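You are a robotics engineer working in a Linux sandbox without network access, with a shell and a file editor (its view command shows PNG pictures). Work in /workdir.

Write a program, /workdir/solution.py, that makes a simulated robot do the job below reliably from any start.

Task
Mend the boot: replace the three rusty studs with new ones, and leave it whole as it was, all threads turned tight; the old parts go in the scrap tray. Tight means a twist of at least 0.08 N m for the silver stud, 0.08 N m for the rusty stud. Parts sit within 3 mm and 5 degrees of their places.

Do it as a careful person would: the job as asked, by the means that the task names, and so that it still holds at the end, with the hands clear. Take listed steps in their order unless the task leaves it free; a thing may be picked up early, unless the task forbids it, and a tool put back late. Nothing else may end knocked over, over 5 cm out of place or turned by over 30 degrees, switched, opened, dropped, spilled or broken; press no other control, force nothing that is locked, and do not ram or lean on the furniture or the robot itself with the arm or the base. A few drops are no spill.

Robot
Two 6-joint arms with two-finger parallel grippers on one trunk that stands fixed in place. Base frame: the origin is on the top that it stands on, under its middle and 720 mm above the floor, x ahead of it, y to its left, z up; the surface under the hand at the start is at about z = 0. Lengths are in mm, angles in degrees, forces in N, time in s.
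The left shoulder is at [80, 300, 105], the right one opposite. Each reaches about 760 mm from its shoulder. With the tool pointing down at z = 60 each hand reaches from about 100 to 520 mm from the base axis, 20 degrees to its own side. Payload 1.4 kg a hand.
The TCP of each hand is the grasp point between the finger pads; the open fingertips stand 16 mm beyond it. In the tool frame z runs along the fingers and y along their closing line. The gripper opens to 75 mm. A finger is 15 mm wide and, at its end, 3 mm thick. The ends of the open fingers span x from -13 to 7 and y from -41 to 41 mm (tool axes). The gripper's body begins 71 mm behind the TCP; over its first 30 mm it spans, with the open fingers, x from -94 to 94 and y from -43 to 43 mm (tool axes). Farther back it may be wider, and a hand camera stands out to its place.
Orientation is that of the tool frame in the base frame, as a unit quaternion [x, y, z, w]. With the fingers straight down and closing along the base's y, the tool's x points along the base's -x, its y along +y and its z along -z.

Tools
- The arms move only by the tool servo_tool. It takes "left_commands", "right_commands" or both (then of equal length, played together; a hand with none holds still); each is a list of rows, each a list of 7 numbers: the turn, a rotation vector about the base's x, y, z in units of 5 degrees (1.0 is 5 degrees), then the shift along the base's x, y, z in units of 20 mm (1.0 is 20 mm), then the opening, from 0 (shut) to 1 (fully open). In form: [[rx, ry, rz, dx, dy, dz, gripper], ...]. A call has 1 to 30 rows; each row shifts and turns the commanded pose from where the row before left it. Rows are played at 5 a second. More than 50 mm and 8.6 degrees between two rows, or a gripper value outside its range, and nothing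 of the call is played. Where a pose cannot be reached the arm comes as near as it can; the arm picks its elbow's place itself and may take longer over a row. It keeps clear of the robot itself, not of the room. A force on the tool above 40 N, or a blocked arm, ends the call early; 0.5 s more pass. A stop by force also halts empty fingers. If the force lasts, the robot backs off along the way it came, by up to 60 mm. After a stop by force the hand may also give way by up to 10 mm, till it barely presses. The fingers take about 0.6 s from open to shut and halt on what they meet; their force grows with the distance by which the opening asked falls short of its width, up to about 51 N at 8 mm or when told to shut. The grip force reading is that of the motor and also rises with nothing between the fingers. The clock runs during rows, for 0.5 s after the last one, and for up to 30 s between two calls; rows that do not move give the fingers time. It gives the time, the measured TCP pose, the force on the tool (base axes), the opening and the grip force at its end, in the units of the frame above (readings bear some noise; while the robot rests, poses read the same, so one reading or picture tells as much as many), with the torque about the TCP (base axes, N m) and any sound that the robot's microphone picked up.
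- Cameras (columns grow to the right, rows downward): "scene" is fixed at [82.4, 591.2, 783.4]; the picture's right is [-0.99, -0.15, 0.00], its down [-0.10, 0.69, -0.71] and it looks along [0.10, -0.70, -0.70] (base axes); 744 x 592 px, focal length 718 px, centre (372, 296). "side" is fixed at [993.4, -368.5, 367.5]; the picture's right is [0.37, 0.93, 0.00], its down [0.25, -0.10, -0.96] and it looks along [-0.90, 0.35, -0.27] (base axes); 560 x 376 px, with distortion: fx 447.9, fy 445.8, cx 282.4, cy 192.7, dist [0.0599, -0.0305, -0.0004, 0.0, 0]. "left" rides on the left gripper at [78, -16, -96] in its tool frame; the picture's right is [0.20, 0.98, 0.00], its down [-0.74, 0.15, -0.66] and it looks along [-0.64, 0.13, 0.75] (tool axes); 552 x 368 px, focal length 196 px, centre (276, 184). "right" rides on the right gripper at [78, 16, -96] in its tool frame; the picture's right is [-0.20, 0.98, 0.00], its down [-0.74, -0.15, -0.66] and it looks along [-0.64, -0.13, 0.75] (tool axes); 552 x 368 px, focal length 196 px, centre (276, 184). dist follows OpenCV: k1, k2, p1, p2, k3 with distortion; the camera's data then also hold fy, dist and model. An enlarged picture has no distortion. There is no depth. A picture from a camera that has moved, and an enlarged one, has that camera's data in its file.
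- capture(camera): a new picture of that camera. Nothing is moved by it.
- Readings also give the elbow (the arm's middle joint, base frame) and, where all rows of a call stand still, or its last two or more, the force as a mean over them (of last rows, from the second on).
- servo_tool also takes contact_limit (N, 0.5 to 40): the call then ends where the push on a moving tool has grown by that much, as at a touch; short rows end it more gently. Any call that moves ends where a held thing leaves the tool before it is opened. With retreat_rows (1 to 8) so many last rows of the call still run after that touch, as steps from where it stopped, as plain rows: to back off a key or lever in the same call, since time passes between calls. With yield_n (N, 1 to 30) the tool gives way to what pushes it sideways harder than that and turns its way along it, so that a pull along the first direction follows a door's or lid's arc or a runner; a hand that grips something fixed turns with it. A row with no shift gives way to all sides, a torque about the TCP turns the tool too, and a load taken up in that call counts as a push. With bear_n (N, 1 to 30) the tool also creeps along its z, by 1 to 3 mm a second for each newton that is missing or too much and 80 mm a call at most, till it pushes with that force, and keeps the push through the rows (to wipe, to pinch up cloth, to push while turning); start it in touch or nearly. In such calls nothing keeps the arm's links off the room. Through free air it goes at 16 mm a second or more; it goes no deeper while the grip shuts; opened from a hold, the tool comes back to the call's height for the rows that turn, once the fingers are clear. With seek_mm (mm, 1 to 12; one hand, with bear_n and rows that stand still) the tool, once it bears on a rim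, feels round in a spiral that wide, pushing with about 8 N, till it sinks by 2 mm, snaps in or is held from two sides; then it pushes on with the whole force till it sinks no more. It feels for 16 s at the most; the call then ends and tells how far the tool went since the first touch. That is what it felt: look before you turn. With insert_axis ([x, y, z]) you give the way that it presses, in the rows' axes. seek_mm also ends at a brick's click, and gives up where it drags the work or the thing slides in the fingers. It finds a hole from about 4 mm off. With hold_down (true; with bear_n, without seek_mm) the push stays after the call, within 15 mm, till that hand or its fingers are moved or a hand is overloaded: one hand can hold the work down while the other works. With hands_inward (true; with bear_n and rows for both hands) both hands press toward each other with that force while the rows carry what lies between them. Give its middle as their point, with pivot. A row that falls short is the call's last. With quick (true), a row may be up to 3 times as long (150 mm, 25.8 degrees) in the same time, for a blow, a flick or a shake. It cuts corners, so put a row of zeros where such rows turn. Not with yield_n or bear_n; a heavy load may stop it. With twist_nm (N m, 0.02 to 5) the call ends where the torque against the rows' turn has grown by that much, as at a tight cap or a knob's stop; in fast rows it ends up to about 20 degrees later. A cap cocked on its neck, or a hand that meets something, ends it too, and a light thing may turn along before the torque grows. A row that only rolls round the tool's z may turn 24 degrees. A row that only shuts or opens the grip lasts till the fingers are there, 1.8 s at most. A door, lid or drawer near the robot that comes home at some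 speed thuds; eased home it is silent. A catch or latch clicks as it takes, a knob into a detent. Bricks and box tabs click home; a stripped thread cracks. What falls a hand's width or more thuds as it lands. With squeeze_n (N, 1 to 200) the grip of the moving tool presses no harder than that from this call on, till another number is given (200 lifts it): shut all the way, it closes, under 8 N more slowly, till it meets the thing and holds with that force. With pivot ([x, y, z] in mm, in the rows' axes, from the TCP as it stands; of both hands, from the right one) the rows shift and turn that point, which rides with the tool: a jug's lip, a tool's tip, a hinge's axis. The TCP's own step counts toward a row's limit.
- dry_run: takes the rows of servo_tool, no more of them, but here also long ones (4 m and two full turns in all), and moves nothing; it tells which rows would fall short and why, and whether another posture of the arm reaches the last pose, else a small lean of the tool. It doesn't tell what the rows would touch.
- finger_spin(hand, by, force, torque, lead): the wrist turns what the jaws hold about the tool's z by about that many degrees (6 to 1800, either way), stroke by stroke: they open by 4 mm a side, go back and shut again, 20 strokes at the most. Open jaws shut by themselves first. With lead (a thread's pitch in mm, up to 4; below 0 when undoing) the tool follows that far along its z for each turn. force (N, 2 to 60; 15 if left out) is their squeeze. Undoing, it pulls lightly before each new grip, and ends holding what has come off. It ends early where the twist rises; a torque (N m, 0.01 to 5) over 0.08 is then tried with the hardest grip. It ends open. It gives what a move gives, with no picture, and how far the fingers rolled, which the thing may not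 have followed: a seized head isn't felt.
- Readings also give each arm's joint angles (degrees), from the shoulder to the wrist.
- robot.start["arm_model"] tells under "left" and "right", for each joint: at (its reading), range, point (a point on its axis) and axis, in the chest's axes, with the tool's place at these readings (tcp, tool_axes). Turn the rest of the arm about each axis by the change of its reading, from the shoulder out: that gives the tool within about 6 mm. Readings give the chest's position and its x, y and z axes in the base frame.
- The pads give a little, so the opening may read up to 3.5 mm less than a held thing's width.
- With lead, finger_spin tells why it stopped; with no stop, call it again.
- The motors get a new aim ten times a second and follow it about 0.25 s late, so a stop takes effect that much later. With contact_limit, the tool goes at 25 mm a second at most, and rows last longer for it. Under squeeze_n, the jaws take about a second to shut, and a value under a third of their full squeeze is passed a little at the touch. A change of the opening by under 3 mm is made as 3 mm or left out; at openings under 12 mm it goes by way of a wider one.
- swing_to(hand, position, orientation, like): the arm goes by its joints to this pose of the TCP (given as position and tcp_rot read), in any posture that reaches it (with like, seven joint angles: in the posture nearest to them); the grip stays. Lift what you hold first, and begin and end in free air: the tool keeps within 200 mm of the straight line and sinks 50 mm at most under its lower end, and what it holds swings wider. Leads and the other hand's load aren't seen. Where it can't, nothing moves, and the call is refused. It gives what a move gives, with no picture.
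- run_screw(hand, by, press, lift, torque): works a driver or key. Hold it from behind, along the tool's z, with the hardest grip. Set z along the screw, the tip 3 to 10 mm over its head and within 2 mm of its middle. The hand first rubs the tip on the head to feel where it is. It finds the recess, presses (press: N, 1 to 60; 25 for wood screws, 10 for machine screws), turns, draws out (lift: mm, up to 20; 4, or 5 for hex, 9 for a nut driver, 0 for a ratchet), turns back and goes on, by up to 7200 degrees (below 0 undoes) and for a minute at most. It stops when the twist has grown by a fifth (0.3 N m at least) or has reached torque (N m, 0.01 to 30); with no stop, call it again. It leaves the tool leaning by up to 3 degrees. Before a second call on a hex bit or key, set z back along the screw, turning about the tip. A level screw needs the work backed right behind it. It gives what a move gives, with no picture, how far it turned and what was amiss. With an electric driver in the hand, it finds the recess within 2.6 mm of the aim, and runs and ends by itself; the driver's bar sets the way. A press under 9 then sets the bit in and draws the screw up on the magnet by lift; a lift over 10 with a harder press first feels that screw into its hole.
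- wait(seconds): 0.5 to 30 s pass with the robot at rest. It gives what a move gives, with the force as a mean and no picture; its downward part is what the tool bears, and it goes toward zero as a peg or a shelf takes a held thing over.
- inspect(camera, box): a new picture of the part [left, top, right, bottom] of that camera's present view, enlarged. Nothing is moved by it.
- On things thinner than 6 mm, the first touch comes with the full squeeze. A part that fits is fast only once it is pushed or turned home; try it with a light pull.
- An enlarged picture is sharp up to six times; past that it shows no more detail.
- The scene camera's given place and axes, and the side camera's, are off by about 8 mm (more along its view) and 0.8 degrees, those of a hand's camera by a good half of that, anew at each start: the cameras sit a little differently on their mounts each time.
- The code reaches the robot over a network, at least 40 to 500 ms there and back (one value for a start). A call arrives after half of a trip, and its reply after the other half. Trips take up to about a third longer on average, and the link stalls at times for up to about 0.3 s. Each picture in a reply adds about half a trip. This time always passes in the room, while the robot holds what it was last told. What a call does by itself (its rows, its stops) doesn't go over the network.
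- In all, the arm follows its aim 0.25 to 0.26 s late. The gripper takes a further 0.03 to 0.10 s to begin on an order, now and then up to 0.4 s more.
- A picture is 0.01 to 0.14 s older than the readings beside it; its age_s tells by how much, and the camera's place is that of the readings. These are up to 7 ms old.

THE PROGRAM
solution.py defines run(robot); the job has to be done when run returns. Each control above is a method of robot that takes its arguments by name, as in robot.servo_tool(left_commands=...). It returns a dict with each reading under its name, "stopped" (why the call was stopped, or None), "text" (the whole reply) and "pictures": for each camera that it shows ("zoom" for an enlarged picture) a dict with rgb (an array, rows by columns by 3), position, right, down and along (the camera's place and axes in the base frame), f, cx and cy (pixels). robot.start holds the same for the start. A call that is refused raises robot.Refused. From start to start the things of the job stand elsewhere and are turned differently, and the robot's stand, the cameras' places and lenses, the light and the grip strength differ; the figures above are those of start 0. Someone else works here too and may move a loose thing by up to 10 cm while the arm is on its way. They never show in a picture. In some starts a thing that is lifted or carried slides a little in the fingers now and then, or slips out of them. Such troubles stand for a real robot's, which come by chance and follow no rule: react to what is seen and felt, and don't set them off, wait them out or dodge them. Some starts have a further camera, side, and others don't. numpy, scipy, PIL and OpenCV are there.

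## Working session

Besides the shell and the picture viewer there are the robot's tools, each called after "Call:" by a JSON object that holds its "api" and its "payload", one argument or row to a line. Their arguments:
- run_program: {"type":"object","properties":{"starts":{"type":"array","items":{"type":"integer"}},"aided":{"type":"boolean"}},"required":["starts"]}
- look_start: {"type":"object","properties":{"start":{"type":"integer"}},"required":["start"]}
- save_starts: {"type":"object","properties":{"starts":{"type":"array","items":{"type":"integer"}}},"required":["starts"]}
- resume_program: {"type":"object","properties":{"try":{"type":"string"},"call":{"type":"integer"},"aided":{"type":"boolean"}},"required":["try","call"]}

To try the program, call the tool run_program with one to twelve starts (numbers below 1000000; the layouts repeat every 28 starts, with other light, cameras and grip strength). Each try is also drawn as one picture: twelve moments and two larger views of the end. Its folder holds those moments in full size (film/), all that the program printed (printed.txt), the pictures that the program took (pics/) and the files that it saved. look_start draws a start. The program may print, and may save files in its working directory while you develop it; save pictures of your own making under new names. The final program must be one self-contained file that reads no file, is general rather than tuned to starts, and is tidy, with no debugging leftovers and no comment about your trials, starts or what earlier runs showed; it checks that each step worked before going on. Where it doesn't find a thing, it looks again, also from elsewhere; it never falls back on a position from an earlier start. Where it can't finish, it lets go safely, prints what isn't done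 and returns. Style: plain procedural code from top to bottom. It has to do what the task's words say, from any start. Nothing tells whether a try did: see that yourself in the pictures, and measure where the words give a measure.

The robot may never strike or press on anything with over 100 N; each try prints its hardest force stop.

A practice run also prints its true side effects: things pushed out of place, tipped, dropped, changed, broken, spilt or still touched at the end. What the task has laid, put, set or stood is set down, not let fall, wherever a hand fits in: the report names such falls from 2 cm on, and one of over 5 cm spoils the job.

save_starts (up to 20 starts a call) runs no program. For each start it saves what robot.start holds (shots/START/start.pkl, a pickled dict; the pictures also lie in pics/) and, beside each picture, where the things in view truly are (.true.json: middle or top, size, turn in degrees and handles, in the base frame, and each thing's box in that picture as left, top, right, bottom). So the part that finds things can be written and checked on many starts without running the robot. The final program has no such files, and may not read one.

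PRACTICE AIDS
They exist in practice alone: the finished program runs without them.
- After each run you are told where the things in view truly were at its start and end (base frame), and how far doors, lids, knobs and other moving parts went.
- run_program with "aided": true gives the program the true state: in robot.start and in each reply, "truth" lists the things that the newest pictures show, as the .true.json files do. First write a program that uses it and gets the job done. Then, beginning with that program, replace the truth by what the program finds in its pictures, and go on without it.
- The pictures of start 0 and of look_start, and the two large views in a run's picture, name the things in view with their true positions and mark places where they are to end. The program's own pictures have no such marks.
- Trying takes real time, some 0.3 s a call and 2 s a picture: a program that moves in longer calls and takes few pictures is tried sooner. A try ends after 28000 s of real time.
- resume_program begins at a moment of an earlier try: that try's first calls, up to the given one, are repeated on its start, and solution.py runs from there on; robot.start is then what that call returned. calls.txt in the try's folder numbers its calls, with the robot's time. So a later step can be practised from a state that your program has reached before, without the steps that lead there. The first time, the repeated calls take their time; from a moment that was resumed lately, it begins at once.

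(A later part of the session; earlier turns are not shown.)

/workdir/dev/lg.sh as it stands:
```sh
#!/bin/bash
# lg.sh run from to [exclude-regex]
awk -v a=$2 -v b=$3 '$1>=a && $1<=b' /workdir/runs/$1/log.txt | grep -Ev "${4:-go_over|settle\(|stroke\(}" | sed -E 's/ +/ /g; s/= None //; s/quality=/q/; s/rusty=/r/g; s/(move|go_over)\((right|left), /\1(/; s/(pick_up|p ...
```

```bash
cd /workdir && cat src/h_carrying.py src/i_job.py
```

```text
# ---------------------------------------------------------------- carrying studs
# Only a grip aslant from the dome's side lets the hand, leaning the other way, hold a stud upright. Where there is no
# room for that grip, the stud is first taken from above and laid down where there is.

ASLANT = np.array([1.0, 0, 12.5])   # where the hexagon's middle is in a slanting grip


def finger_tips(R, width):
    """Height of the lowest fingertip over the TCP."""
    return (np.array([[x, side * (width / 2 + 3), 16] for x in (-6, 6) for side in (-1, 1)]) @ R[2]).min()


def slanting_grips(p, axis):
    rise = np.degrees(np.arcsin(np.clip(axis[2], -1, 1))) if abs(axis[2]) > 0.15 else 0.0
    turns = [((46 - slant) / 3, facing(heading(axis), rise - slant)) for slant in (46, 44, 42, 40, 38, 36.5)]
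    return [(cost, p - R @ ASLANT, R, OPEN) for cost, R in turns]


def upright_grips(p, axis, floor):
    """Grips from above at every yaw; those with the dome toward the camera, upright and well open cost least."""
    options = []
    for turn in range(0, 360, 15):
        for lean, sideways in itertools.product((0, 12, -12, 25, -25, 36, -36), (0, 12, -12)):
            R = spin(heading(axis) + turn) @ rot([sideways, -lean, 0]) @ DOWN
            ahead, behind = extent(axis, R[:, 1]), extent(axis, -R[:, 1])
            middle = p + axis * [1, 1, 0] + R[:, 1] * ((ahead - behind) / 2 - axis * [1, 1, 0] @ R[:, 1])
            for play in (7, 4):
                width = round(ahead + behind + 2 * play)
                depth = min(12.5, (floor + 3.5 - middle[2] - finger_tips(R, width)) / -R[2, 2])
                cost = min(3.0, abs(turn - 180) / 10, 1.5 + abs(wrap(turn)) / 10) + abs(lean) / 12 + abs(sideways) / 6 + (7 - play) * 0.7
                options.append((cost, middle - depth * R[:, 2], R, width))
    return options


def best_grip(stud, near=None):
    """The best grip on a lying stud, if possible with the tool's axes near these; for a new stud, a slanting one where there is room."""
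    p, axis = stud['p'] - stud['drift'], stud['R'][:, 2]
    floor = ground(p)
    options = upright_grips(p, axis, floor)
    if not stud['rusty']:
        options += [(cost - (11 if 'laid' in stud else 7), *rest) for cost, *rest in slanting_grips(p, axis)]
    if near is not None:
        options = [(cost + min(3.0, np.linalg.norm(rotvec(R @ near.T)) / 10), p, R, width) for cost, p, R, width in options]
    return choose('right', options, floor, studs=stud['neighbours'], rise=20) or choose('right', options, floor, rise=10)


def plan_grip(stud, near=None):
    grip = best_grip(stud, near)
    if not grip:
        raise Trouble('there is no room to grip a stud')
    return grip[0] + stud['drift'], grip[1], grip[2]


def look_again(stud, span):
    """The stud as seen from where the hand is now. A slight change of its place is put down to the arm's errors, as drift."""
    drift = stud.get('drift', np.zeros(3))
    seen = lying_stud(stud['p'], stud['R'], span, drift)
    change = seen['p'] - stud['p']
    if not is_kind(seen, stud['rusty'], 0.26 if np.linalg.norm(change) < 6 else 0.35):
        if stud.get('stays'):       # it was missed from close by before and yet lay there, so something stands in the way
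            return stud
        raise Trouble('a stud is not where it was seen')
    if 'drift' in stud and np.linalg.norm(change[:2]) < 10:
        drift = drift + change
    return dict(stud, **seen, drift=np.r_[drift[:2], np.clip(seeming_height(seen['p'], seen['R'], drift), -12, 12)])


def pick_up(stud):
    """Takes a lying stud with the right hand, looking at it anew from lower and lower down."""
    p, R, width = plan_grip(stud)
    open_to('right', width)
    height = None
    for _ in range(5):
        if height is None:
            height = 40
            travel('right', p + UP * height, R)
        stud = look_again(stud, 14 if height < 40 else 20)
        p, R, width = plan_grip(stud, R)
        p_now, R_now = tool('right')
        if np.linalg.norm((p - p_now)[:2]) > 18 or np.linalg.norm(rotvec(R @ R_now.T)) > 20:
            height = None
        elif height > 20:
            height = 20
            move('right', p + UP * height, R, speed=12)
        else:
            break
    else:
        raise Trouble('no grip on a stud could be settled on')
    p = p - UP * 0.7 * max(0.0, stud['drift'][2] - 3)       # glare makes a stud look near, and too low a grip does no harm
    open_to('right', width)
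    move('right', p + 14 * UP, R, speed=10)
    settle('right', p + 14 * UP + R @ ON_HEX, R, ON_HEX, 1.3, 3)
    move('right', p, R, speed=4, free=False)
    if tool('right')[0][2] > p[2] + 2:
        move('right', p - 2 * UP, R, speed=4, free=False)
    if tool('right')[0][2] > p[2] + 5 or shut('right', 25) < 12:
        raise Trouble('the fingers did not get round a stud')
    note_held(stud['p'], stud['R'], stud['rusty'])
    move('right', tool('right')[0] + 24 * UP, R, speed=8)
    measure_held()


def lowered(place, R):
    """The tool position that has the held stud over a place, with it or the fingers on the floor there, and the stud's fall from it."""
    middle, axes = STATE['held']
    bottom = R[2] @ middle - extent(R @ axes[:, 2], -UP)
    fall = max(0.0, bottom - finger_tips(R, 24))
    return place - R @ middle * [1, 1, 0] + UP * (fall - bottom), fall


def let_go():
    """Opens the fingers round a stud that has been set down and lifts them clear. Returns the stud's pose."""
    pose = held_pose()
    open_to('right', reading('right', 'grip_width') + 11)
    STATE['held'] = STATE['offered to'] = None
    p, R = tool('right')
    move('right', p + 26 * UP, R, speed=8)
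    return pose


def set_down(p, R):
    """Lowers the held stud toward a tool pose until the floor stops it, and lets go. Returns the stud's pose."""
    held_pose()
    move('right', p + 8 * UP, R, speed=12)
    for height in np.arange(3, -22, -3.5):
        before = tool('right')[0][2]
        move('right', p + UP * height, R, speed=4, free=False)
        if tool('right')[0][2] > max(before - 1.2, p[2] + height + 3):
            move('right', tool('right')[0] - UP, R, free=False)
            return let_go()
    raise Trouble('the floor was not felt under a stud')


def stations(picture, spots):
    """Free places near the right arm's foot and on the rack."""
    places = [FEET['right'] + spin(yaw) @ [distance, 0, 0] for distance in (160, 180, 200, 225) for yaw in range(-60, 41, 20)]
    places = [p for p in places if outside_box(p, BOARD, 0, BOARD_HALF) > 25 and outside_sole(p) > 72]
    places += [BOARD['p'] + BOARD['R'] @ np.r_[RACK_MIDDLE + [x, 0], RACK_HEIGHT] for x in (-62, -25, 25, 62)]
    return [p for p in places if in_view(picture, p) and outside_box(p, TRAY, 0, TRAY_HALF) > 45
            and all(np.linalg.norm((p - other)[:2]) > 40 for other in spots)]


def plan_laying(places, spots):
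    """The tool pose that lays the held stud level on one of the places, if possible so that it can be taken aslant."""
    axis = DOWN @ STATE['held'][1][:, 2]
    level = spin(-heading(axis)) @ turn_onto(axis, axis * [1, 1, 0] + [1e-3, 0, 0]) @ DOWN
    turns = [(cost + abs(sideways) / 10, rot([sideways, -rise, 0]) @ level)
             for cost, rise in ((0, 3), (3, 20), (9, -20), (11, -38)) for sideways in (0, 15, -15)] + [(16, spin(-heading(axis)) @ DOWN)]
    options, away = [], np.arange(84, 277, 12)
    for place in places:
        yaws = bearing('right', place) + away
        grips = [choose('right', slanting_grips(place + 8.5 * UP, spin(yaw)[:, 0]), place[2], studs=spots, rise=20) for yaw in yaws]
        merits = np.array([grip[3] if grip else -6 for grip in grips])
        merits = np.minimum(merits, np.convolve(np.pad(merits, 1, constant_values=-6), [0.35, 0.3, 0.35], 'valid')) - abs(away - 180) / 60
        for yaw, merit in zip(yaws, merits):
            for cost, R in turns:
                p, fall = lowered(place, spin(yaw) @ R)
                options.append((cost + fall - merit, p, spin(yaw) @ R, OPEN))
    pose = choose('right', options, BOARD_HEIGHT + RACK_HEIGHT, studs=spots, rise=15)
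    if not pose:
        raise Trouble('there is no room to lay a stud down')
    return pose[:2]


def lay_down():
    """Lays the held stud down near the right arm's foot, and returns it as it is seen to lie."""
    travel('right', *aloft('right', -10, 140))
    picture = survey()
    spots = floor_spots(picture)
    measure_held()
    pose = plan_laying(stations(picture, spots), spots)
    travel('right', pose[0] + 35 * UP, pose[1])
    p, R = set_down(*pose)
    return look_again(dict(p=p, R=R, rusty=STATE['held rusty'], laid=pose, neighbours=spots), 22)


def blocked_view(k, p, R):
    """How far other studs stand in the right camera's way to a seat, with the tool at this pose."""
    ray = np.linspace(p + R @ ARM['right']['camera']['eye'], seat(k, 6), 30)
    gaps = [np.maximum(np.linalg.norm((ray - seat(j))[:, :2], axis=1) - 10, ray[:, 2] - seat(j, 19)[2]).min()
            for j, state in enumerate(STATE['seats']) if j != k and state != 'empty']
    return np.clip(9 - min(gaps), 0, 15)


def plan_standing(k):
    """The tool's axes with which the right hand can stand its stud in a seat's hole, or None."""
    middle, axes = STATE['held']
    upright = turn_onto(DOWN @ axes[:, 2], UP) @ DOWN
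    if upright[2, 2] > -0.55 or upright[2] @ middle - TIP > finger_tips(upright, 17) - 1.5:
        return None
    turns = [spin(yaw + 90 - heading(upright[:, 1])) @ upright for yaw in range(0, 360, 8)]
    poses = [(seat(k, TIP) - R @ middle, R) for R in turns]
    options = [(abs(wrap(heading(R[:, 1]) - 90 - bearing('right', p))) / 45 + blocked_view(k, p, R) / 3, p, R, OPEN) for p, R in poses]
    pose = choose('right', options, SOLE_HEIGHT, k, rise=8)
    return pose and pose[1]


def held_tip():
    """The place of the held stud's tip, in tool axes."""
    middle, axes = STATE['held']
    return middle - TIP * axes[:, 2]


def sight_tip():
    """Sights the held stud and the boot under it. Returns the place of the stud's tip in tool axes."""
    close_up = measure_held()
    if not close_up:
        raise Trouble('the stud in the fingers is not seen clearly')
    sight_boot('right', close_up)
    return held_tip()


def caught(k, R):
    """Lifts the held stud a little. Tells whether a seat's thread holds it back, and then eases the pull again."""
    p, R_now = tool('right')
    error = p + R_now @ held_tip() - seat(k)
    move('right', p + 9 * UP, R, speed=8, free=False)
    if error[2] < 1.5 and np.linalg.norm(error) < 12 and tool('right')[0][2] < p[2] + 3:
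        move('right', p, R, free=False)
        return True
    return False


def try_hole(k, R):
    """Lowers the held stud into a seat's hole. Tells whether the hole is felt and seen to hold it; if not, lifts it again."""
    tip, along, ends = sight_tip(), np.cross(R[:, 1], UP), []
    settle('right', seat(k, 2.5), R, tip, 1.0, 3)
    for shift in (0, 4, -5, 5):
        move('right', seat(k, -2.5) + shift * along - R @ tip, R, speed=2.5, free=False)
        ends.append(tool('right')[0])
    move('right', (ends[-1] + ends[-2]) / 2 - 1.5 * UP, R, free=False)
    close_up = measure_held()
    sight('right', look('right'), close_up)
    p, R_now = tool('right')
    error = p + R_now @ held_tip() - seat(k)
    held_in = np.linalg.norm(ends[-1] - ends[-2]) < 4 and abs(error @ R[:, 1]) < 1.2 and abs(error @ along) < 3 and error[2] < 1.5
    return held_in or caught(k, R)


def stand_in_hole(k):
    """Sets the held stud upright in a seat's hole and lets go."""
    view_boot('right', k)
    measure_held()
    R = plan_standing(k)
    if R is None:
        raise Trouble('the stud sits badly in the fingers')
    travel('right', seat(k, TIP + 28) - R @ STATE['held'][0], R)
    STATE['offered to'] = k
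    for height in (12, 5, 5, 5, 5):
        tip = sight_tip()
        R = turn_onto(held_pose()[1][:, 2], UP) @ tool('right')[1]
        if R[2, 2] > -0.52:
            raise Trouble('the stud has turned in the fingers')
        move('right', seat(k, height) - R @ tip, R, speed=8)
        if height == 5 and try_hole(k, R):
            STATE['seats'][k] = 'loose'
            let_go()
            return
    raise Trouble('the stud did not find its hole')


def draw_out(k):
    """Takes the stud that stands loose in a seat's hole with the right hand."""
    view_boot('right', k)
    stud = seated_stud('right', k, THREAD) or dict(flats=0.0)
    options = [(abs(wrap(yaw - stud['flats'], 60)) / 10 + lean / 20, *on_stud(k, yaw, lean, THREAD - lean / 24), OPEN)
               for yaw in bearing('right', seat(k)) + np.arange(-40, 41, 5) for lean in range(0, 46, 5)]
    grip = choose('right', options, SOLE_HEIGHT, k, rise=10)
    if not grip:
        raise Trouble('the old stud is out of reach')
    p, R = (grip[0] - BOOT['p']) @ BOOT['R'], BOOT['R'].T @ grip[1]
    open_to('right', OPEN)
    travel('right', grip[0] + 26 * UP, grip[1])
    for height in (12, 0):
        sight_boot('right')
        move('right', BOOT['p'] + BOOT['R'] @ p + UP * height, BOOT['R'] @ R, speed=8)
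    settle('right', BOOT['p'] + BOOT['R'] @ (p + R @ ON_HEX), BOOT['R'] @ R, ON_HEX, 1.3, 2)
    if shut('right', 30) < 14 or not comes_out(k):
        raise Trouble('the old stud did not come out')


def view_tray():
    """Brings the right hand high above the tray. Returns the places of the rusty studs in it."""
    for _ in range(4):
        short = 15 + 0.3 * max(0.0, np.linalg.norm(TRAY['p'] - FEET['right']) - 300)      # far out, the hand leans and looks ahead
        hover('right', TRAY['p'], short)
        picture = look('right')
        if not spot(TRAY, picture):
            find(TRAY)
        elif np.linalg.norm((TRAY['p'] - tool('right')[0])[:2]) < short + 35:
            places, colours, seen = top_view(picture, TRAY['p'] - UP * (TRAY_DEPTH - LYING_HEIGHT), 100, 1.0)
            rust = (is_rust(colours) & seen & (outside_box(places, TRAY, 0, TRAY_HALF) < 0)).astype(np.uint8)
            _, _, sizes, middles = cv2.connectedComponentsWithStats(cv2.morphologyEx(rust, cv2.MORPH_OPEN, np.ones((3, 3))))
            return [places[int(y), int(x)] for (x, y), area in zip(middles[1:], sizes[1:, 4]) for _ in range(int(area / 330 + 0.7))]
    raise Trouble('the scrap tray is not where it was seen')


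def put_in_tray():
    """Sets the held stud down on a free part of the tray's floor."""
    others = view_tray()
    measure_held()
    floor, yaw, options = TRAY['p'] - UP * TRAY_DEPTH, bearing('right', TRAY['p']), []
    for place in floor + grid(TRAY['R'].T[:2], [40, 20], [20, 20]):
        cost = sum(max(0.0, 45 - np.linalg.norm((place - other)[:2])) / 3 for other in others) + np.linalg.norm(place - floor) / 50
        for turn in (0, 40, -40):
            for lean in (0, 12, 25):
                p, fall = lowered(place, facing(yaw + turn, lean))
                options.append((cost + fall / 2 + (abs(turn) + 2 * lean) / 40, p, facing(yaw + turn, lean), OPEN))
    pose = choose('right', options, floor[2], studs=others)
    if not pose:
        raise Trouble('the scrap tray is out of reach')
    p, R = pose[:2]
    travel('right', p + 60 * UP, R)
    if share_of(look('right'), is_green, np.r_[(p + R @ STATE['held'][0])[:2], floor[2]], 18) < 0.7:
        raise Trouble('the scrap tray has been moved')
    set_down(p, R)


# ---------------------------------------------------------------- the job


def get_bearings():
    """Finds the hand cameras' places, the boot, its rusty studs, the board and the tray."""
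    for hand in ARM:
        if not calibrate_camera(hand):
            park(hand)
            calibrate_camera(hand)
    find(BOOT)
    shares = np.full(len(SEATS), np.nan)
    for k in (4, 3, 5, 2, 1, 0):
        if np.isnan(shares[k]):
            picture = view_boot('right', k)
            for j in range(len(SEATS)):
                if in_view(picture, seat(j, 10) + 8 * BALL).all():
                    shares[j] = share_of(picture, is_rust, seat(j, 10), 5)
    if np.isnan(shares).any() or (shares > 0.3).sum() != WORN:
        raise Trouble('the rusty studs are not seen clearly')
    STATE['seats'] = ['rusty' if share > 0.3 else 'silver' for share in shares]
    find(BOARD)
    find(TRAY)
    survey()


def take_out(k):
    """Brings the stud of a seat into the tray."""
    if STATE['seats'][k] != 'empty':
        unscrew(k)
    if STATE['seats'][k] != 'empty':
        draw_out(k)
    if holding():
        put_in_tray()


def gather_scrap(count):
    """Sees that so many rusty studs are in the tray, and fetches any that fell on the way."""
    for _ in range(count + 1):
        if not holding():
            if len(view_tray()) >= count:
                return
            pick_up(find_loose(rusty=True))
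        put_in_tray()
    raise Trouble('a rusty stud is missing from the tray')


def put_in(k):
    """Fetches a new stud and screws it tight into a seat."""
    if STATE['offered to'] == k and (not holding() or caught(k, tool('right')[1])):     # the stud may stand in the seat already
        if holding():
            let_go()
        STATE['seats'][k], STATE['offered to'] = 'loose', None
    if STATE['seats'][k] == 'empty':
        if not holding():
            pick_up(find_loose(rusty=False))
        in_vain = []
        for _ in range(4):
            held_pose()
            if plan_standing(k) is not None:
                break
            STATE['failed'] += in_vain
            stud = lay_down()
            pick_up(stud)
            in_vain = [stud['laid']]
        stand_in_hole(k)
    screw_in(k)


def attempt(step, *arguments, tries=5):
    """Runs a step until it works, with the hands made free in between. Tells whether it worked."""
    for _ in range(tries):
        try:
            for hand in ARM:
                if ARM[hand]['opening'] == 0 and not (hand == 'right' and holding()):
                    open_to(hand, OPEN)
            step(*arguments)
            return True
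        except (Trouble, ValueError, cv2.error) as trouble:
            print(f'{step.__name__}: {trouble}')
            STATE['failed'] += STATE.pop('chosen', [])
    return False


def free_hand():
    if holding():
        lay_down()


def clear_hands():
    for hand in ARM:
        if not ARM[hand]['parked']:
            park(hand)


def mend():
    """Does as much of the job as can be done. Returns what is left undone."""
    if not attempt(get_bearings):
        return ['the boot, the board or the tray was not found']
    worn, emptied = [k for k, state in enumerate(STATE['seats']) if state == 'rusty'], []
    for k in worn:
        if attempt(free_hand):
            attempt(take_out, k)
        if STATE['seats'][k] == 'empty':
            emptied.append(k)
            attempt(gather_scrap, len(emptied), tries=3)
    for k in emptied:
        if attempt(free_hand):
            attempt(put_in, k, tries=8)
    undone = [f'seat {k + 1} has no tight new stud' for k in worn if STATE['seats'][k] != 'silver']
    if not (attempt(free_hand) and attempt(gather_scrap, len(emptied), tries=2)):
        undone.append('a rusty stud is not in the tray')
    return undone


def run(robot):
    STATE.update({'robot': robot, 'reading': robot.start, 'seats': ['unknown'] * len(SEATS), 'spread': FIRST_SPREAD.copy(),
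                  'held': None, 'offered to': None, 'cups': [], 'failed': []})
    for hand in ARM:
        set_up_arm(hand)
    undone = mend()
    attempt(free_hand)
    attempt(clear_hands)
    print('Not done: ' + '; '.join(undone) if undone else 'The boot is mended.')
```

```bash
cd /workdir && cat dev/l.sh dev/z_dev.py | head -120; grep -n "lay_down\|pick_up" runs/044_start486/log.txt | cut -c1-260 | head -70
```

```text
#!/bin/bash
# l.sh RUN from to [exclude]  (compact)
W=400 /workdir/dev/lg.sh $1 $2 $3 "${4:-settle\(|stroke\(|roll\(|refind|spot\(|cups}" | sed -E 's/^ ?([0-9]+) [0-9]+/\1/; s/ g[0-9.]+ $//; s/ Tz[^ ]+//; s/, /,/g; s/-0([],])/0\1/g; s/\.0([],])/\1/g; s/> (pick_up|set_down)\(.*/> \1/' | cut -c1-${W:-200}


# ======== development only ========
import pickle, builtins, time, os, functools, traceback
np.set_printoptions(precision=1, suppress=True, linewidth=220)
DEV = dict(calls=0, depth=0, truth={}, t0=time.time())
def log(*a):
    with open('log.txt', 'a') as f:
        builtins.print(f"{DEV['calls']:4d} {STATE.get('reading', {}).get('time', 0):6.0f}", ' ' * DEV['depth'], *a, file=f)
def print(*a):
    log('PRINT', *a); DEV['troubles'] = DEV.get('troubles', 0) + 1
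    if str(a[0]).startswith(('Not done', 'The boot is')): builtins.print(f"[{DEV['calls']}] troubles {DEV['troubles'] - 1}:", *a)
    elif DEV['troubles'] > 30: raise RuntimeError('too many troubles')
def _plain(x):
    if isinstance(x, dict): return {k: _plain(v) for k, v in x.items() if k not in ('robot', 'reading') and not (isinstance(k, tuple) and k[0] == 'gradient')}
    if callable(x): return ('FUNC', x.__name__)
    return x
def _live(x):
    if isinstance(x, dict): return {k: _live(v) for k, v in x.items()}
    if isinstance(x, tuple) and len(x) == 2 and isinstance(x[0], str) and x[0] == 'FUNC': return globals()[x[1]]
    return x
def snapshot():
    return dict(_plain(dict(STATE=STATE, ARM=ARM, BOOT=BOOT, BOARD=BOARD, TRAY=TRAY)), reading={k: v for k, v in STATE['reading'].items() if k not in ('pictures', 'arm_model')})
def save_state():
    os.makedirs('st', exist_ok=True); pickle.dump(snapshot(), open(f"st/{DEV['calls']:04d}.pkl", 'wb'))
def load_state(robot, run, n):
    d = pickle.load(open(f'/workdir/runs/{run}/st/{n:04d}.pkl', 'rb'))
    for name in ('STATE', 'ARM', 'BOOT', 'BOARD', 'TRAY'): globals()[name].update(_live(d[name]))
    STATE.update(robot=robot, reading=d['reading']); DEV['calls'] = n
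def brief(x):
    if isinstance(x, dict):
        if 'rgb' in x: return 'pic'
        if 'name' in x: return x['name']
        if 'greatest' in x and DEV.get('plan') is x: return 'plan'
        if 'greatest' in x: DEV['plan'] = x
        return '{' + ' '.join(f'{k}={brief(v)}' for k, v in x.items() if k not in ('neighbours', 'laid')) + '}'
    if isinstance(x, np.ndarray) and x.shape == (3, 3): return f'<y{heading(x[:, 1]) - 90:.0f} z{np.round(x[:, 2], 2).tolist()}>'.replace(', ', ',')
    if isinstance(x, np.ndarray): return str(np.round(x, 1).tolist()).replace(', ', ',') if x.size < 13 else f'arr{x.shape}'
    if isinstance(x, (list, tuple)): return '(' + ', '.join(brief(v) for v in x) + ')' if len(x) < 9 else f'list{len(x)}'
    if isinstance(x, (float, np.floating)): return f'{x:.2f}'
    return getattr(x, '__name__', str(x))
def show(h, tag=''):
    r = STATE['reading']; p, R = tool(h)
    return f"{tag} {h[0]} {brief(p)} {brief(R)} F{r[h + '_force']} Tz{r[h + '_wrist_torque'][2]} w{r[h + '_grip_width']} g{r[h + '_finger_force']} {r.get('stopped') or ''}"
def true_stud(p):
    T = [t for t in DEV['truth'].get('now', []) if t['name'].endswith(' stud')]
    if not T: return ''
    t = min(T, key=lambda t: np.linalg.norm(np.array(t['centre']) - p))
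    if np.linalg.norm(np.array(t['centre']) - p) > 30: return 'TRUE none'
    return f"TRUE {t['name'][:-5]} {t['centre']} yaw{t['yaw']} tilt{t['tilt']} z{t['foot_top_z']}"
_call = call
def call(name, **k):
    try: r = _call(name, **k)
    except Trouble:
        log('REFUSED', name); raise
    DEV['calls'] += 1
    if r.get('truth'): DEV['truth']['now'] = r['truth']
    if r.get('stopped'): log('STOP', r['stopped'][:150])
    snd = [s for s in r.get('text', '').split('\n') if 'sound' in s.lower() or 'heard' in s.lower()]
    if snd: log('SOUND', snd)
    odd = [s[:200] for s in r.get('text', '').split('\n') if 'reach' in s or 'blocked' in s or 'leant' in s or 'touch' in s]
    if odd and name == 'servo_tool': log('ODD', odd)
    return r
_look = look
def look(hand, *a, **k):
    pic = _look(hand, *a, **k); os.makedirs('pk', exist_ok=True)
    d = _plain(pic); d['rgb'] = cv2.imencode('.png', pic['rgb'])[1]; d['hidden'] = cv2.imencode('.png', pic['hidden'])[1]
    pickle.dump(dict(d, hand=hand, state=snapshot(), truth=DEV['truth'].get('now')), open(f"pk/{DEV['calls']:04d}.pkl", 'wb'))
    return pic
def trace(name, enter=False, after=None, save=False):
    if name not in globals(): return
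    f = globals()[name]
    @functools.wraps(f)
    def g(*a, **k):
        head = f"{name}({', '.join(brief(x) for x in a)})"
        if save: save_state()
        if enter: log('>', head); DEV['depth'] += 1
        t = time.process_time()
        try: r = f(*a, **k)
        finally:
            if enter: DEV['depth'] -= 1
        t = time.process_time() - t
        if not enter or r is not None: log(('< ' + name) if enter else head, '=', brief(r), after(r, *a) if after else '', f'cpu{t:.0f}' if t > 1.5 and not enter else '')
        return r
    globals()[name] = g
for _n in 'get_bearings take_out gather_scrap put_in clear_hands unscrew screw_in stand_in_hole draw_out put_in_tray pick_up lay_down find_loose'.split(): trace(_n, True, save=True)
for _n in 'turn_boot view_tray begin_strokes holds_twist find set_down'.split(): trace(_n, True)
for _n in 'turn_needed calibrate_camera plan_grip plan_laying plan_standing'.split(): trace(_n)
trace('spot', after=lambda r, t, pic: brief(t['p']))
trace('lying_stud', after=lambda r, *a: true_stud(r['p']))
trace('seated_stud', after=lambda r, h, k, o: true_stud(seat(k, 6)))
trace('measure_held', after=lambda r: brief(STATE['held']) + ' world ' + brief(held_pose()) + true_stud(held_pose()[0]))
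trace('comes_out', after=lambda r, k: show('right', '->'))
trace('roll', after=lambda r, plan, *a: show(plan['hand'], '->'))
for _n in 'go_over move shut settle'.split(): trace(_n, after=lambda r, h, *a: show(h, '->'))
trace('stroke', after=lambda r, plan, *a: 'out%.2f ' % plan['out'] + true_stud(seat(plan['k'], 6)))
_reset = reset_aim
def reset_aim(hand):
    before, p = lag(hand), tool(hand)[0]; _reset(hand); log('reset', hand, brief(before), '->', brief(lag(hand)), 'moved', brief(tool(hand)[0] - p), STATE['reading'].get('stopped') or '')
_refind = refind
def refind(picture):
    r = _refind(picture)
    if r[3] is not None: log('refind q%.2f' % r[2], 'd', brief(r[0] - BOOT['p']), brief(rotvec(r[1] @ BOOT['R'].T)))
    return r
_spot_cup = spot_cups
def spot_cups(picture):
    n = brief(STATE['cups']); _spot_cup(picture)
    if n != brief(STATE['cups']): log('cups', brief(STATE['cups']))
_run = run
def run(robot):
    try: main(robot)
    except Exception:
        log(traceback.format_exc()); builtins.print(DEV['calls'], traceback.format_exc()[-200:])
    save_state(); log('END real', round(time.time() - DEV['t0']), 'cpu', round(time.process_time()))
main = _run
357: 309    497   > pick_up({p=[175.6,-391.8,10.3] R=<y-159 z[-0.93,-0.36,-0.01]> quality=0.45 high=1.75 rusty=False drift=[0.0,0.0,1.8] stays=False})
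372: 324    513   > lay_down()
389: 363    530   < lay_down = {p=[196.9,-218.4,29.8] R=<y-210 z[-0.87,0.5,-0.02]> rusty=False quality=0.58 high=3.23 drift=[0.0,0.0,3.2]}  
390: 363    530   > pick_up({p=[196.9,-218.4,29.8] R=<y-210 z[-0.87,0.5,-0.02]> rusty=False quality=0.58 high=3.23 drift=[0.0,0.0,3.2]})
417: 388    552   > pick_up({p=[291.6,-114.6,9.7] R=<y-92 z[-0.04,-1.0,-0.04]> quality=0.54 high=1.01 rusty=False drift=[0.0,0.0,1.0] stays=False})
432: 400    566   > lay_down()
449: 428    585   < lay_down = {p=[186.3,-306.4,29.4] R=<y-123 z[-0.54,-0.84,-0.06]> rusty=False quality=0.77 high=2.60 drift=[0.0,0.0,2.6]}  
450: 428    585   > pick_up({p=[186.3,-306.4,29.4] R=<y-123 z[-0.54,-0.84,-0.06]> rusty=False quality=0.77 high=2.60 drift=[0.0,0.0,2.6]})
604: 570    796   > pick_up({p=[196.3,-160.4,19.8] R=<y-178 z[-0.94,-0.03,-0.33]> quality=0.58 high=2.27 rusty=False drift=[0.0,0.0,2.3] stays=False})
619: 585    811   > lay_down()
650: 618    839   > pick_up({p=[162.8,-464.4,15.0] R=<y85 z[0.1,0.94,-0.34]> quality=0.55 high=5.44 rusty=False drift=[0.0,0.0,5.4] stays=True})
665: 641    855   > lay_down()
682: 668    873   < lay_down = {p=[193.9,-269.6,28.6] R=<y-191 z[-0.98,0.19,0.01]> rusty=False quality=0.54 high=2.08 drift=[0.0,0.0,2.1]}  
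683: 668    873   > pick_up({p=[193.9,-269.6,28.6] R=<y-191 z[-0.98,0.19,0.01]> rusty=False quality=0.54 high=2.08 drift=[0.0,0.0,2.1]})
699: 691    890   > lay_down()
716: 718    908   < lay_down = {p=[194.7,-270.3,27.5] R=<y-193 z[-0.97,0.23,0.02]> rusty=False quality=0.59 high=0.87 drift=[0.0,0.0,0.9]}  
717: 718    908   > pick_up({p=[194.7,-270.3,27.5] R=<y-193 z[-0.97,0.23,0.02]> rusty=False quality=0.59 high=0.87 drift=[0.0,0.0,0.9]})
732: 739    922   > lay_down()
749: 767    939   < lay_down = {p=[194.9,-270.8,27.0] R=<y-240 z[-0.5,0.87,0.03]> rusty=False quality=0.58 high=0.39 drift=[0.0,0.0,0.4]}  
750: 767    939   > pick_up({p=[194.9,-270.8,27.0] R=<y-240 z[-0.5,0.87,0.03]> rusty=False quality=0.58 high=0.39 drift=[0.0,0.0,0.4]})
765: 785    952   > lay_down()
783: 813    970   < lay_down = {p=[190.0,-308.7,26.9] R=<y-220 z[-0.77,0.64,0.02]> rusty=False quality=0.60 high=0.34 drift=[0.0,0.0,0.3]}  
784: 813    970   > pick_up({p=[190.0,-308.7,26.9] R=<y-220 z[-0.77,0.64,0.02]> rusty=False quality=0.60 high=0.34 drift=[0.0,0.0,0.3]})
807: 844    993   > lay_down()
823: 871   1012   < lay_down = {p=[141.2,-437.4,11.9] R=<y3 z[1.0,0.04,0.03]> rusty=False quality=0.63 high=3.28 drift=[0.0,0.0,3.3]}  
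824: 871   1012   > pick_up({p=[141.2,-437.4,11.9] R=<y3 z[1.0,0.04,0.03]> rusty=False quality=0.63 high=3.28 drift=[0.0,0.0,3.3]})
839: 892   1026   > lay_down()
856: 917   1045   < lay_down = {p=[187.9,-310.0,30.1] R=<y-107 z[-0.29,-0.96,-0.02]> rusty=False quality=0.66 high=3.51 drift=[0.0,0.0,3.5]}  
857: 917   1045   > pick_up({p=[187.9,-310.0,30.1] R=<y-107 z[-0.29,-0.96,-0.02]> rusty=False quality=0.66 high=3.51 drift=[0.0,0.0,3.5]})
872: 935   1058   > lay_down()
889: 961   1076   < lay_down = {p=[144.0,-438.2,12.5] R=<y58 z[0.54,0.84,-0.01]> rusty=False quality=0.63 high=3.95 drift=[0.0,0.0,3.9]}  
890: 961   1076   > pick_up({p=[144.0,-438.2,12.5] R=<y58 z[0.54,0.84,-0.01]> rusty=False quality=0.63 high=3.95 drift=[0.0,0.0,3.9]})
905: 976   1089   > lay_down()
923:1004   1109   < lay_down = {p=[180.2,-406.9,13.2] R=<y-125 z[-0.58,-0.82,-0.05]> rusty=False quality=0.57 high=4.46 drift=[0.0,0.0,4.5]}  
924:1004   1109   > pick_up({p=[180.2,-406.9,13.2] R=<y-125 z[-0.58,-0.82,-0.05]> rusty=False quality=0.57 high=4.46 drift=[0.0,0.0,4.5]})
947:1030   1130   > lay_down()
964:1058   1150   < lay_down = {p=[192.4,-273.4,30.3] R=<y-93 z[-0.05,-1.0,-0.01]> rusty=False quality=0.62 high=3.79 drift=[0.0,0.0,3.8]}  
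965:1058   1150   > pick_up({p=[192.4,-273.4,30.3] R=<y-93 z[-0.05,-1.0,-0.01]> rusty=False quality=0.62 high=3.79 drift=[0.0,0.0,3.8]})
980:1077   1167   > lay_down()
997:1103   1185   < lay_down = {p=[187.3,-310.4,29.1] R=<y-112 z[-0.35,-0.87,-0.35]> rusty=False quality=0.73 high=1.49 drift=[0.0,0.0,1.5]}  
998:1103   1185   > pick_up({p=[187.3,-310.4,29.1] R=<y-112 z[-0.35,-0.87,-0.35]> rusty=False quality=0.73 high=1.49 drift=[0.0,0.0,1.5]})
1013:1121   1199   > lay_down()
1030:1147   1219   < lay_down = {p=[143.8,-442.8,10.0] R=<y37 z[0.79,0.6,0.05]> rusty=False quality=0.51 high=1.31 drift=[0.0,0.0,1.3]}  
1031:1147   1219   > pick_up({p=[143.8,-442.8,10.0] R=<y37 z[0.79,0.6,0.05]> rusty=False quality=0.51 high=1.31 drift=[0.0,0.0,1.3]})
1046:1165   1236   > lay_down()
1063:1190   1255   < lay_down = {p=[161.9,-475.1,8.2] R=<y-180 z[-1.0,0.01,-0.02]> rusty=False quality=0.59 high=-0.39 drift=[0.0,0.0,-0.4]}  
1064:1190   1255   > pick_up({p=[161.9,-475.1,8.2] R=<y-180 z[-1.0,0.01,-0.02]> rusty=False quality=0.59 high=-0.39 drift=[0.0,0.0,-0.4]})
1215:1331   1460   > pick_up({p=[201.6,-220.8,27.5] R=<y-210 z[-0.87,0.49,-0.01]> quality=0.57 high=0.98 rusty=False drift=[0.0,0.0,1.0] stays=True})
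1230:1345   1474   > lay_down()
1247:1397   1494   < lay_down = {p=[202.3,-187.3,28.6] R=<y-203 z[-0.92,0.39,-0.03]> rusty=False quality=0.58 high=1.95 drift=[0.0,0.0,1.9]}  
1248:1397   1494   > pick_up({p=[202.3,-187.3,28.6] R=<y-203 z[-0.92,0.39,-0.03]> rusty=False quality=0.58 high=1.95 drift=[0.0,0.0,1.9]})
1263:1416   1510   > lay_down()
1294:1477   1547   > pick_up({p=[125.2,-460.8,11.5] R=<y-13 z[0.93,-0.21,-0.31]> quality=0.51 high=1.98 rusty=False drift=[0.0,0.0,2.0] stays=False})
1309:1498   1565   > lay_down()
1326:1549   1589   < lay_down = {p=[201.0,-223.0,29.6] R=<y-246 z[-0.41,0.91,-0.01]> rusty=False quality=0.60 high=3.06 drift=[0.0,0.0,3.1]}  
1327:1549   1589   > pick_up({p=[201.0,-223.0,29.6] R=<y-246 z[-0.41,0.91,-0.01]> rusty=False quality=0.60 high=3.06 drift=[0.0,0.0,3.1]})
1342:1563   1602   > lay_down()
1359:1615   1624   < lay_down = {p=[198.9,-227.7,27.9] R=<y-56 z[0.55,-0.83,-0.03]> rusty=False quality=0.55 high=1.25 drift=[0.0,0.0,1.2]}  
1360:1615   1624   > pick_up({p=[198.9,-227.7,27.9] R=<y-56 z[0.55,-0.83,-0.03]> rusty=False quality=0.55 high=1.25 drift=[0.0,0.0,1.2]})
1375:1629   1638   > lay_down()
1392:1686   1660   < lay_down = {p=[203.4,-187.6,28.1] R=<y-238 z[-0.52,0.85,-0.03]> rusty=False quality=0.63 high=1.51 drift=[0.0,0.0,1.5]}  
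1393:1686   1660   > pick_up({p=[203.4,-187.6,28.1] R=<y-238 z[-0.52,0.85,-0.03]> rusty=False quality=0.63 high=1.51 drift=[0.0,0.0,1.5]})
1408:1700   1674   > lay_down()
1426:1755   1697   < lay_down = {p=[198.7,-224.1,28.2] R=<y-250 z[-0.35,0.94,-0.02]> rusty=False quality=0.55 high=1.61 drift=[0.0,0.0,1.6]}  
1427:1755   1697   > pick_up({p=[198.7,-224.1,28.2] R=<y-250 z[-0.35,0.94,-0.02]> rusty=False quality=0.55 high=1.61 drift=[0.0,0.0,1.6]})
1449:1774   1716   > lay_down()
1467:1827   1739   < lay_down = {p=[200.9,-186.4,28.2] R=<y-154 z[-0.9,-0.43,-0.04]> rusty=False quality=0.60 high=1.56 drift=[0.0,0.0,1.6]}  
1468:1827   1739   > pick_up({p=[200.9,-186.4,28.2] R=<y-154 z[-0.9,-0.43,-0.04]> rusty=False quality=0.60 high=1.56 drift=[0.0,0.0,1.6]})
1483:1845   1756   > lay_down()
1501:1898   1782   < lay_down = {p=[202.6,-184.6,25.9] R=<y-190 z[-0.99,0.17,0.0]> rusty=False quality=0.57 high=-0.66 drift=[0.0,0.0,-0.7]}  
```

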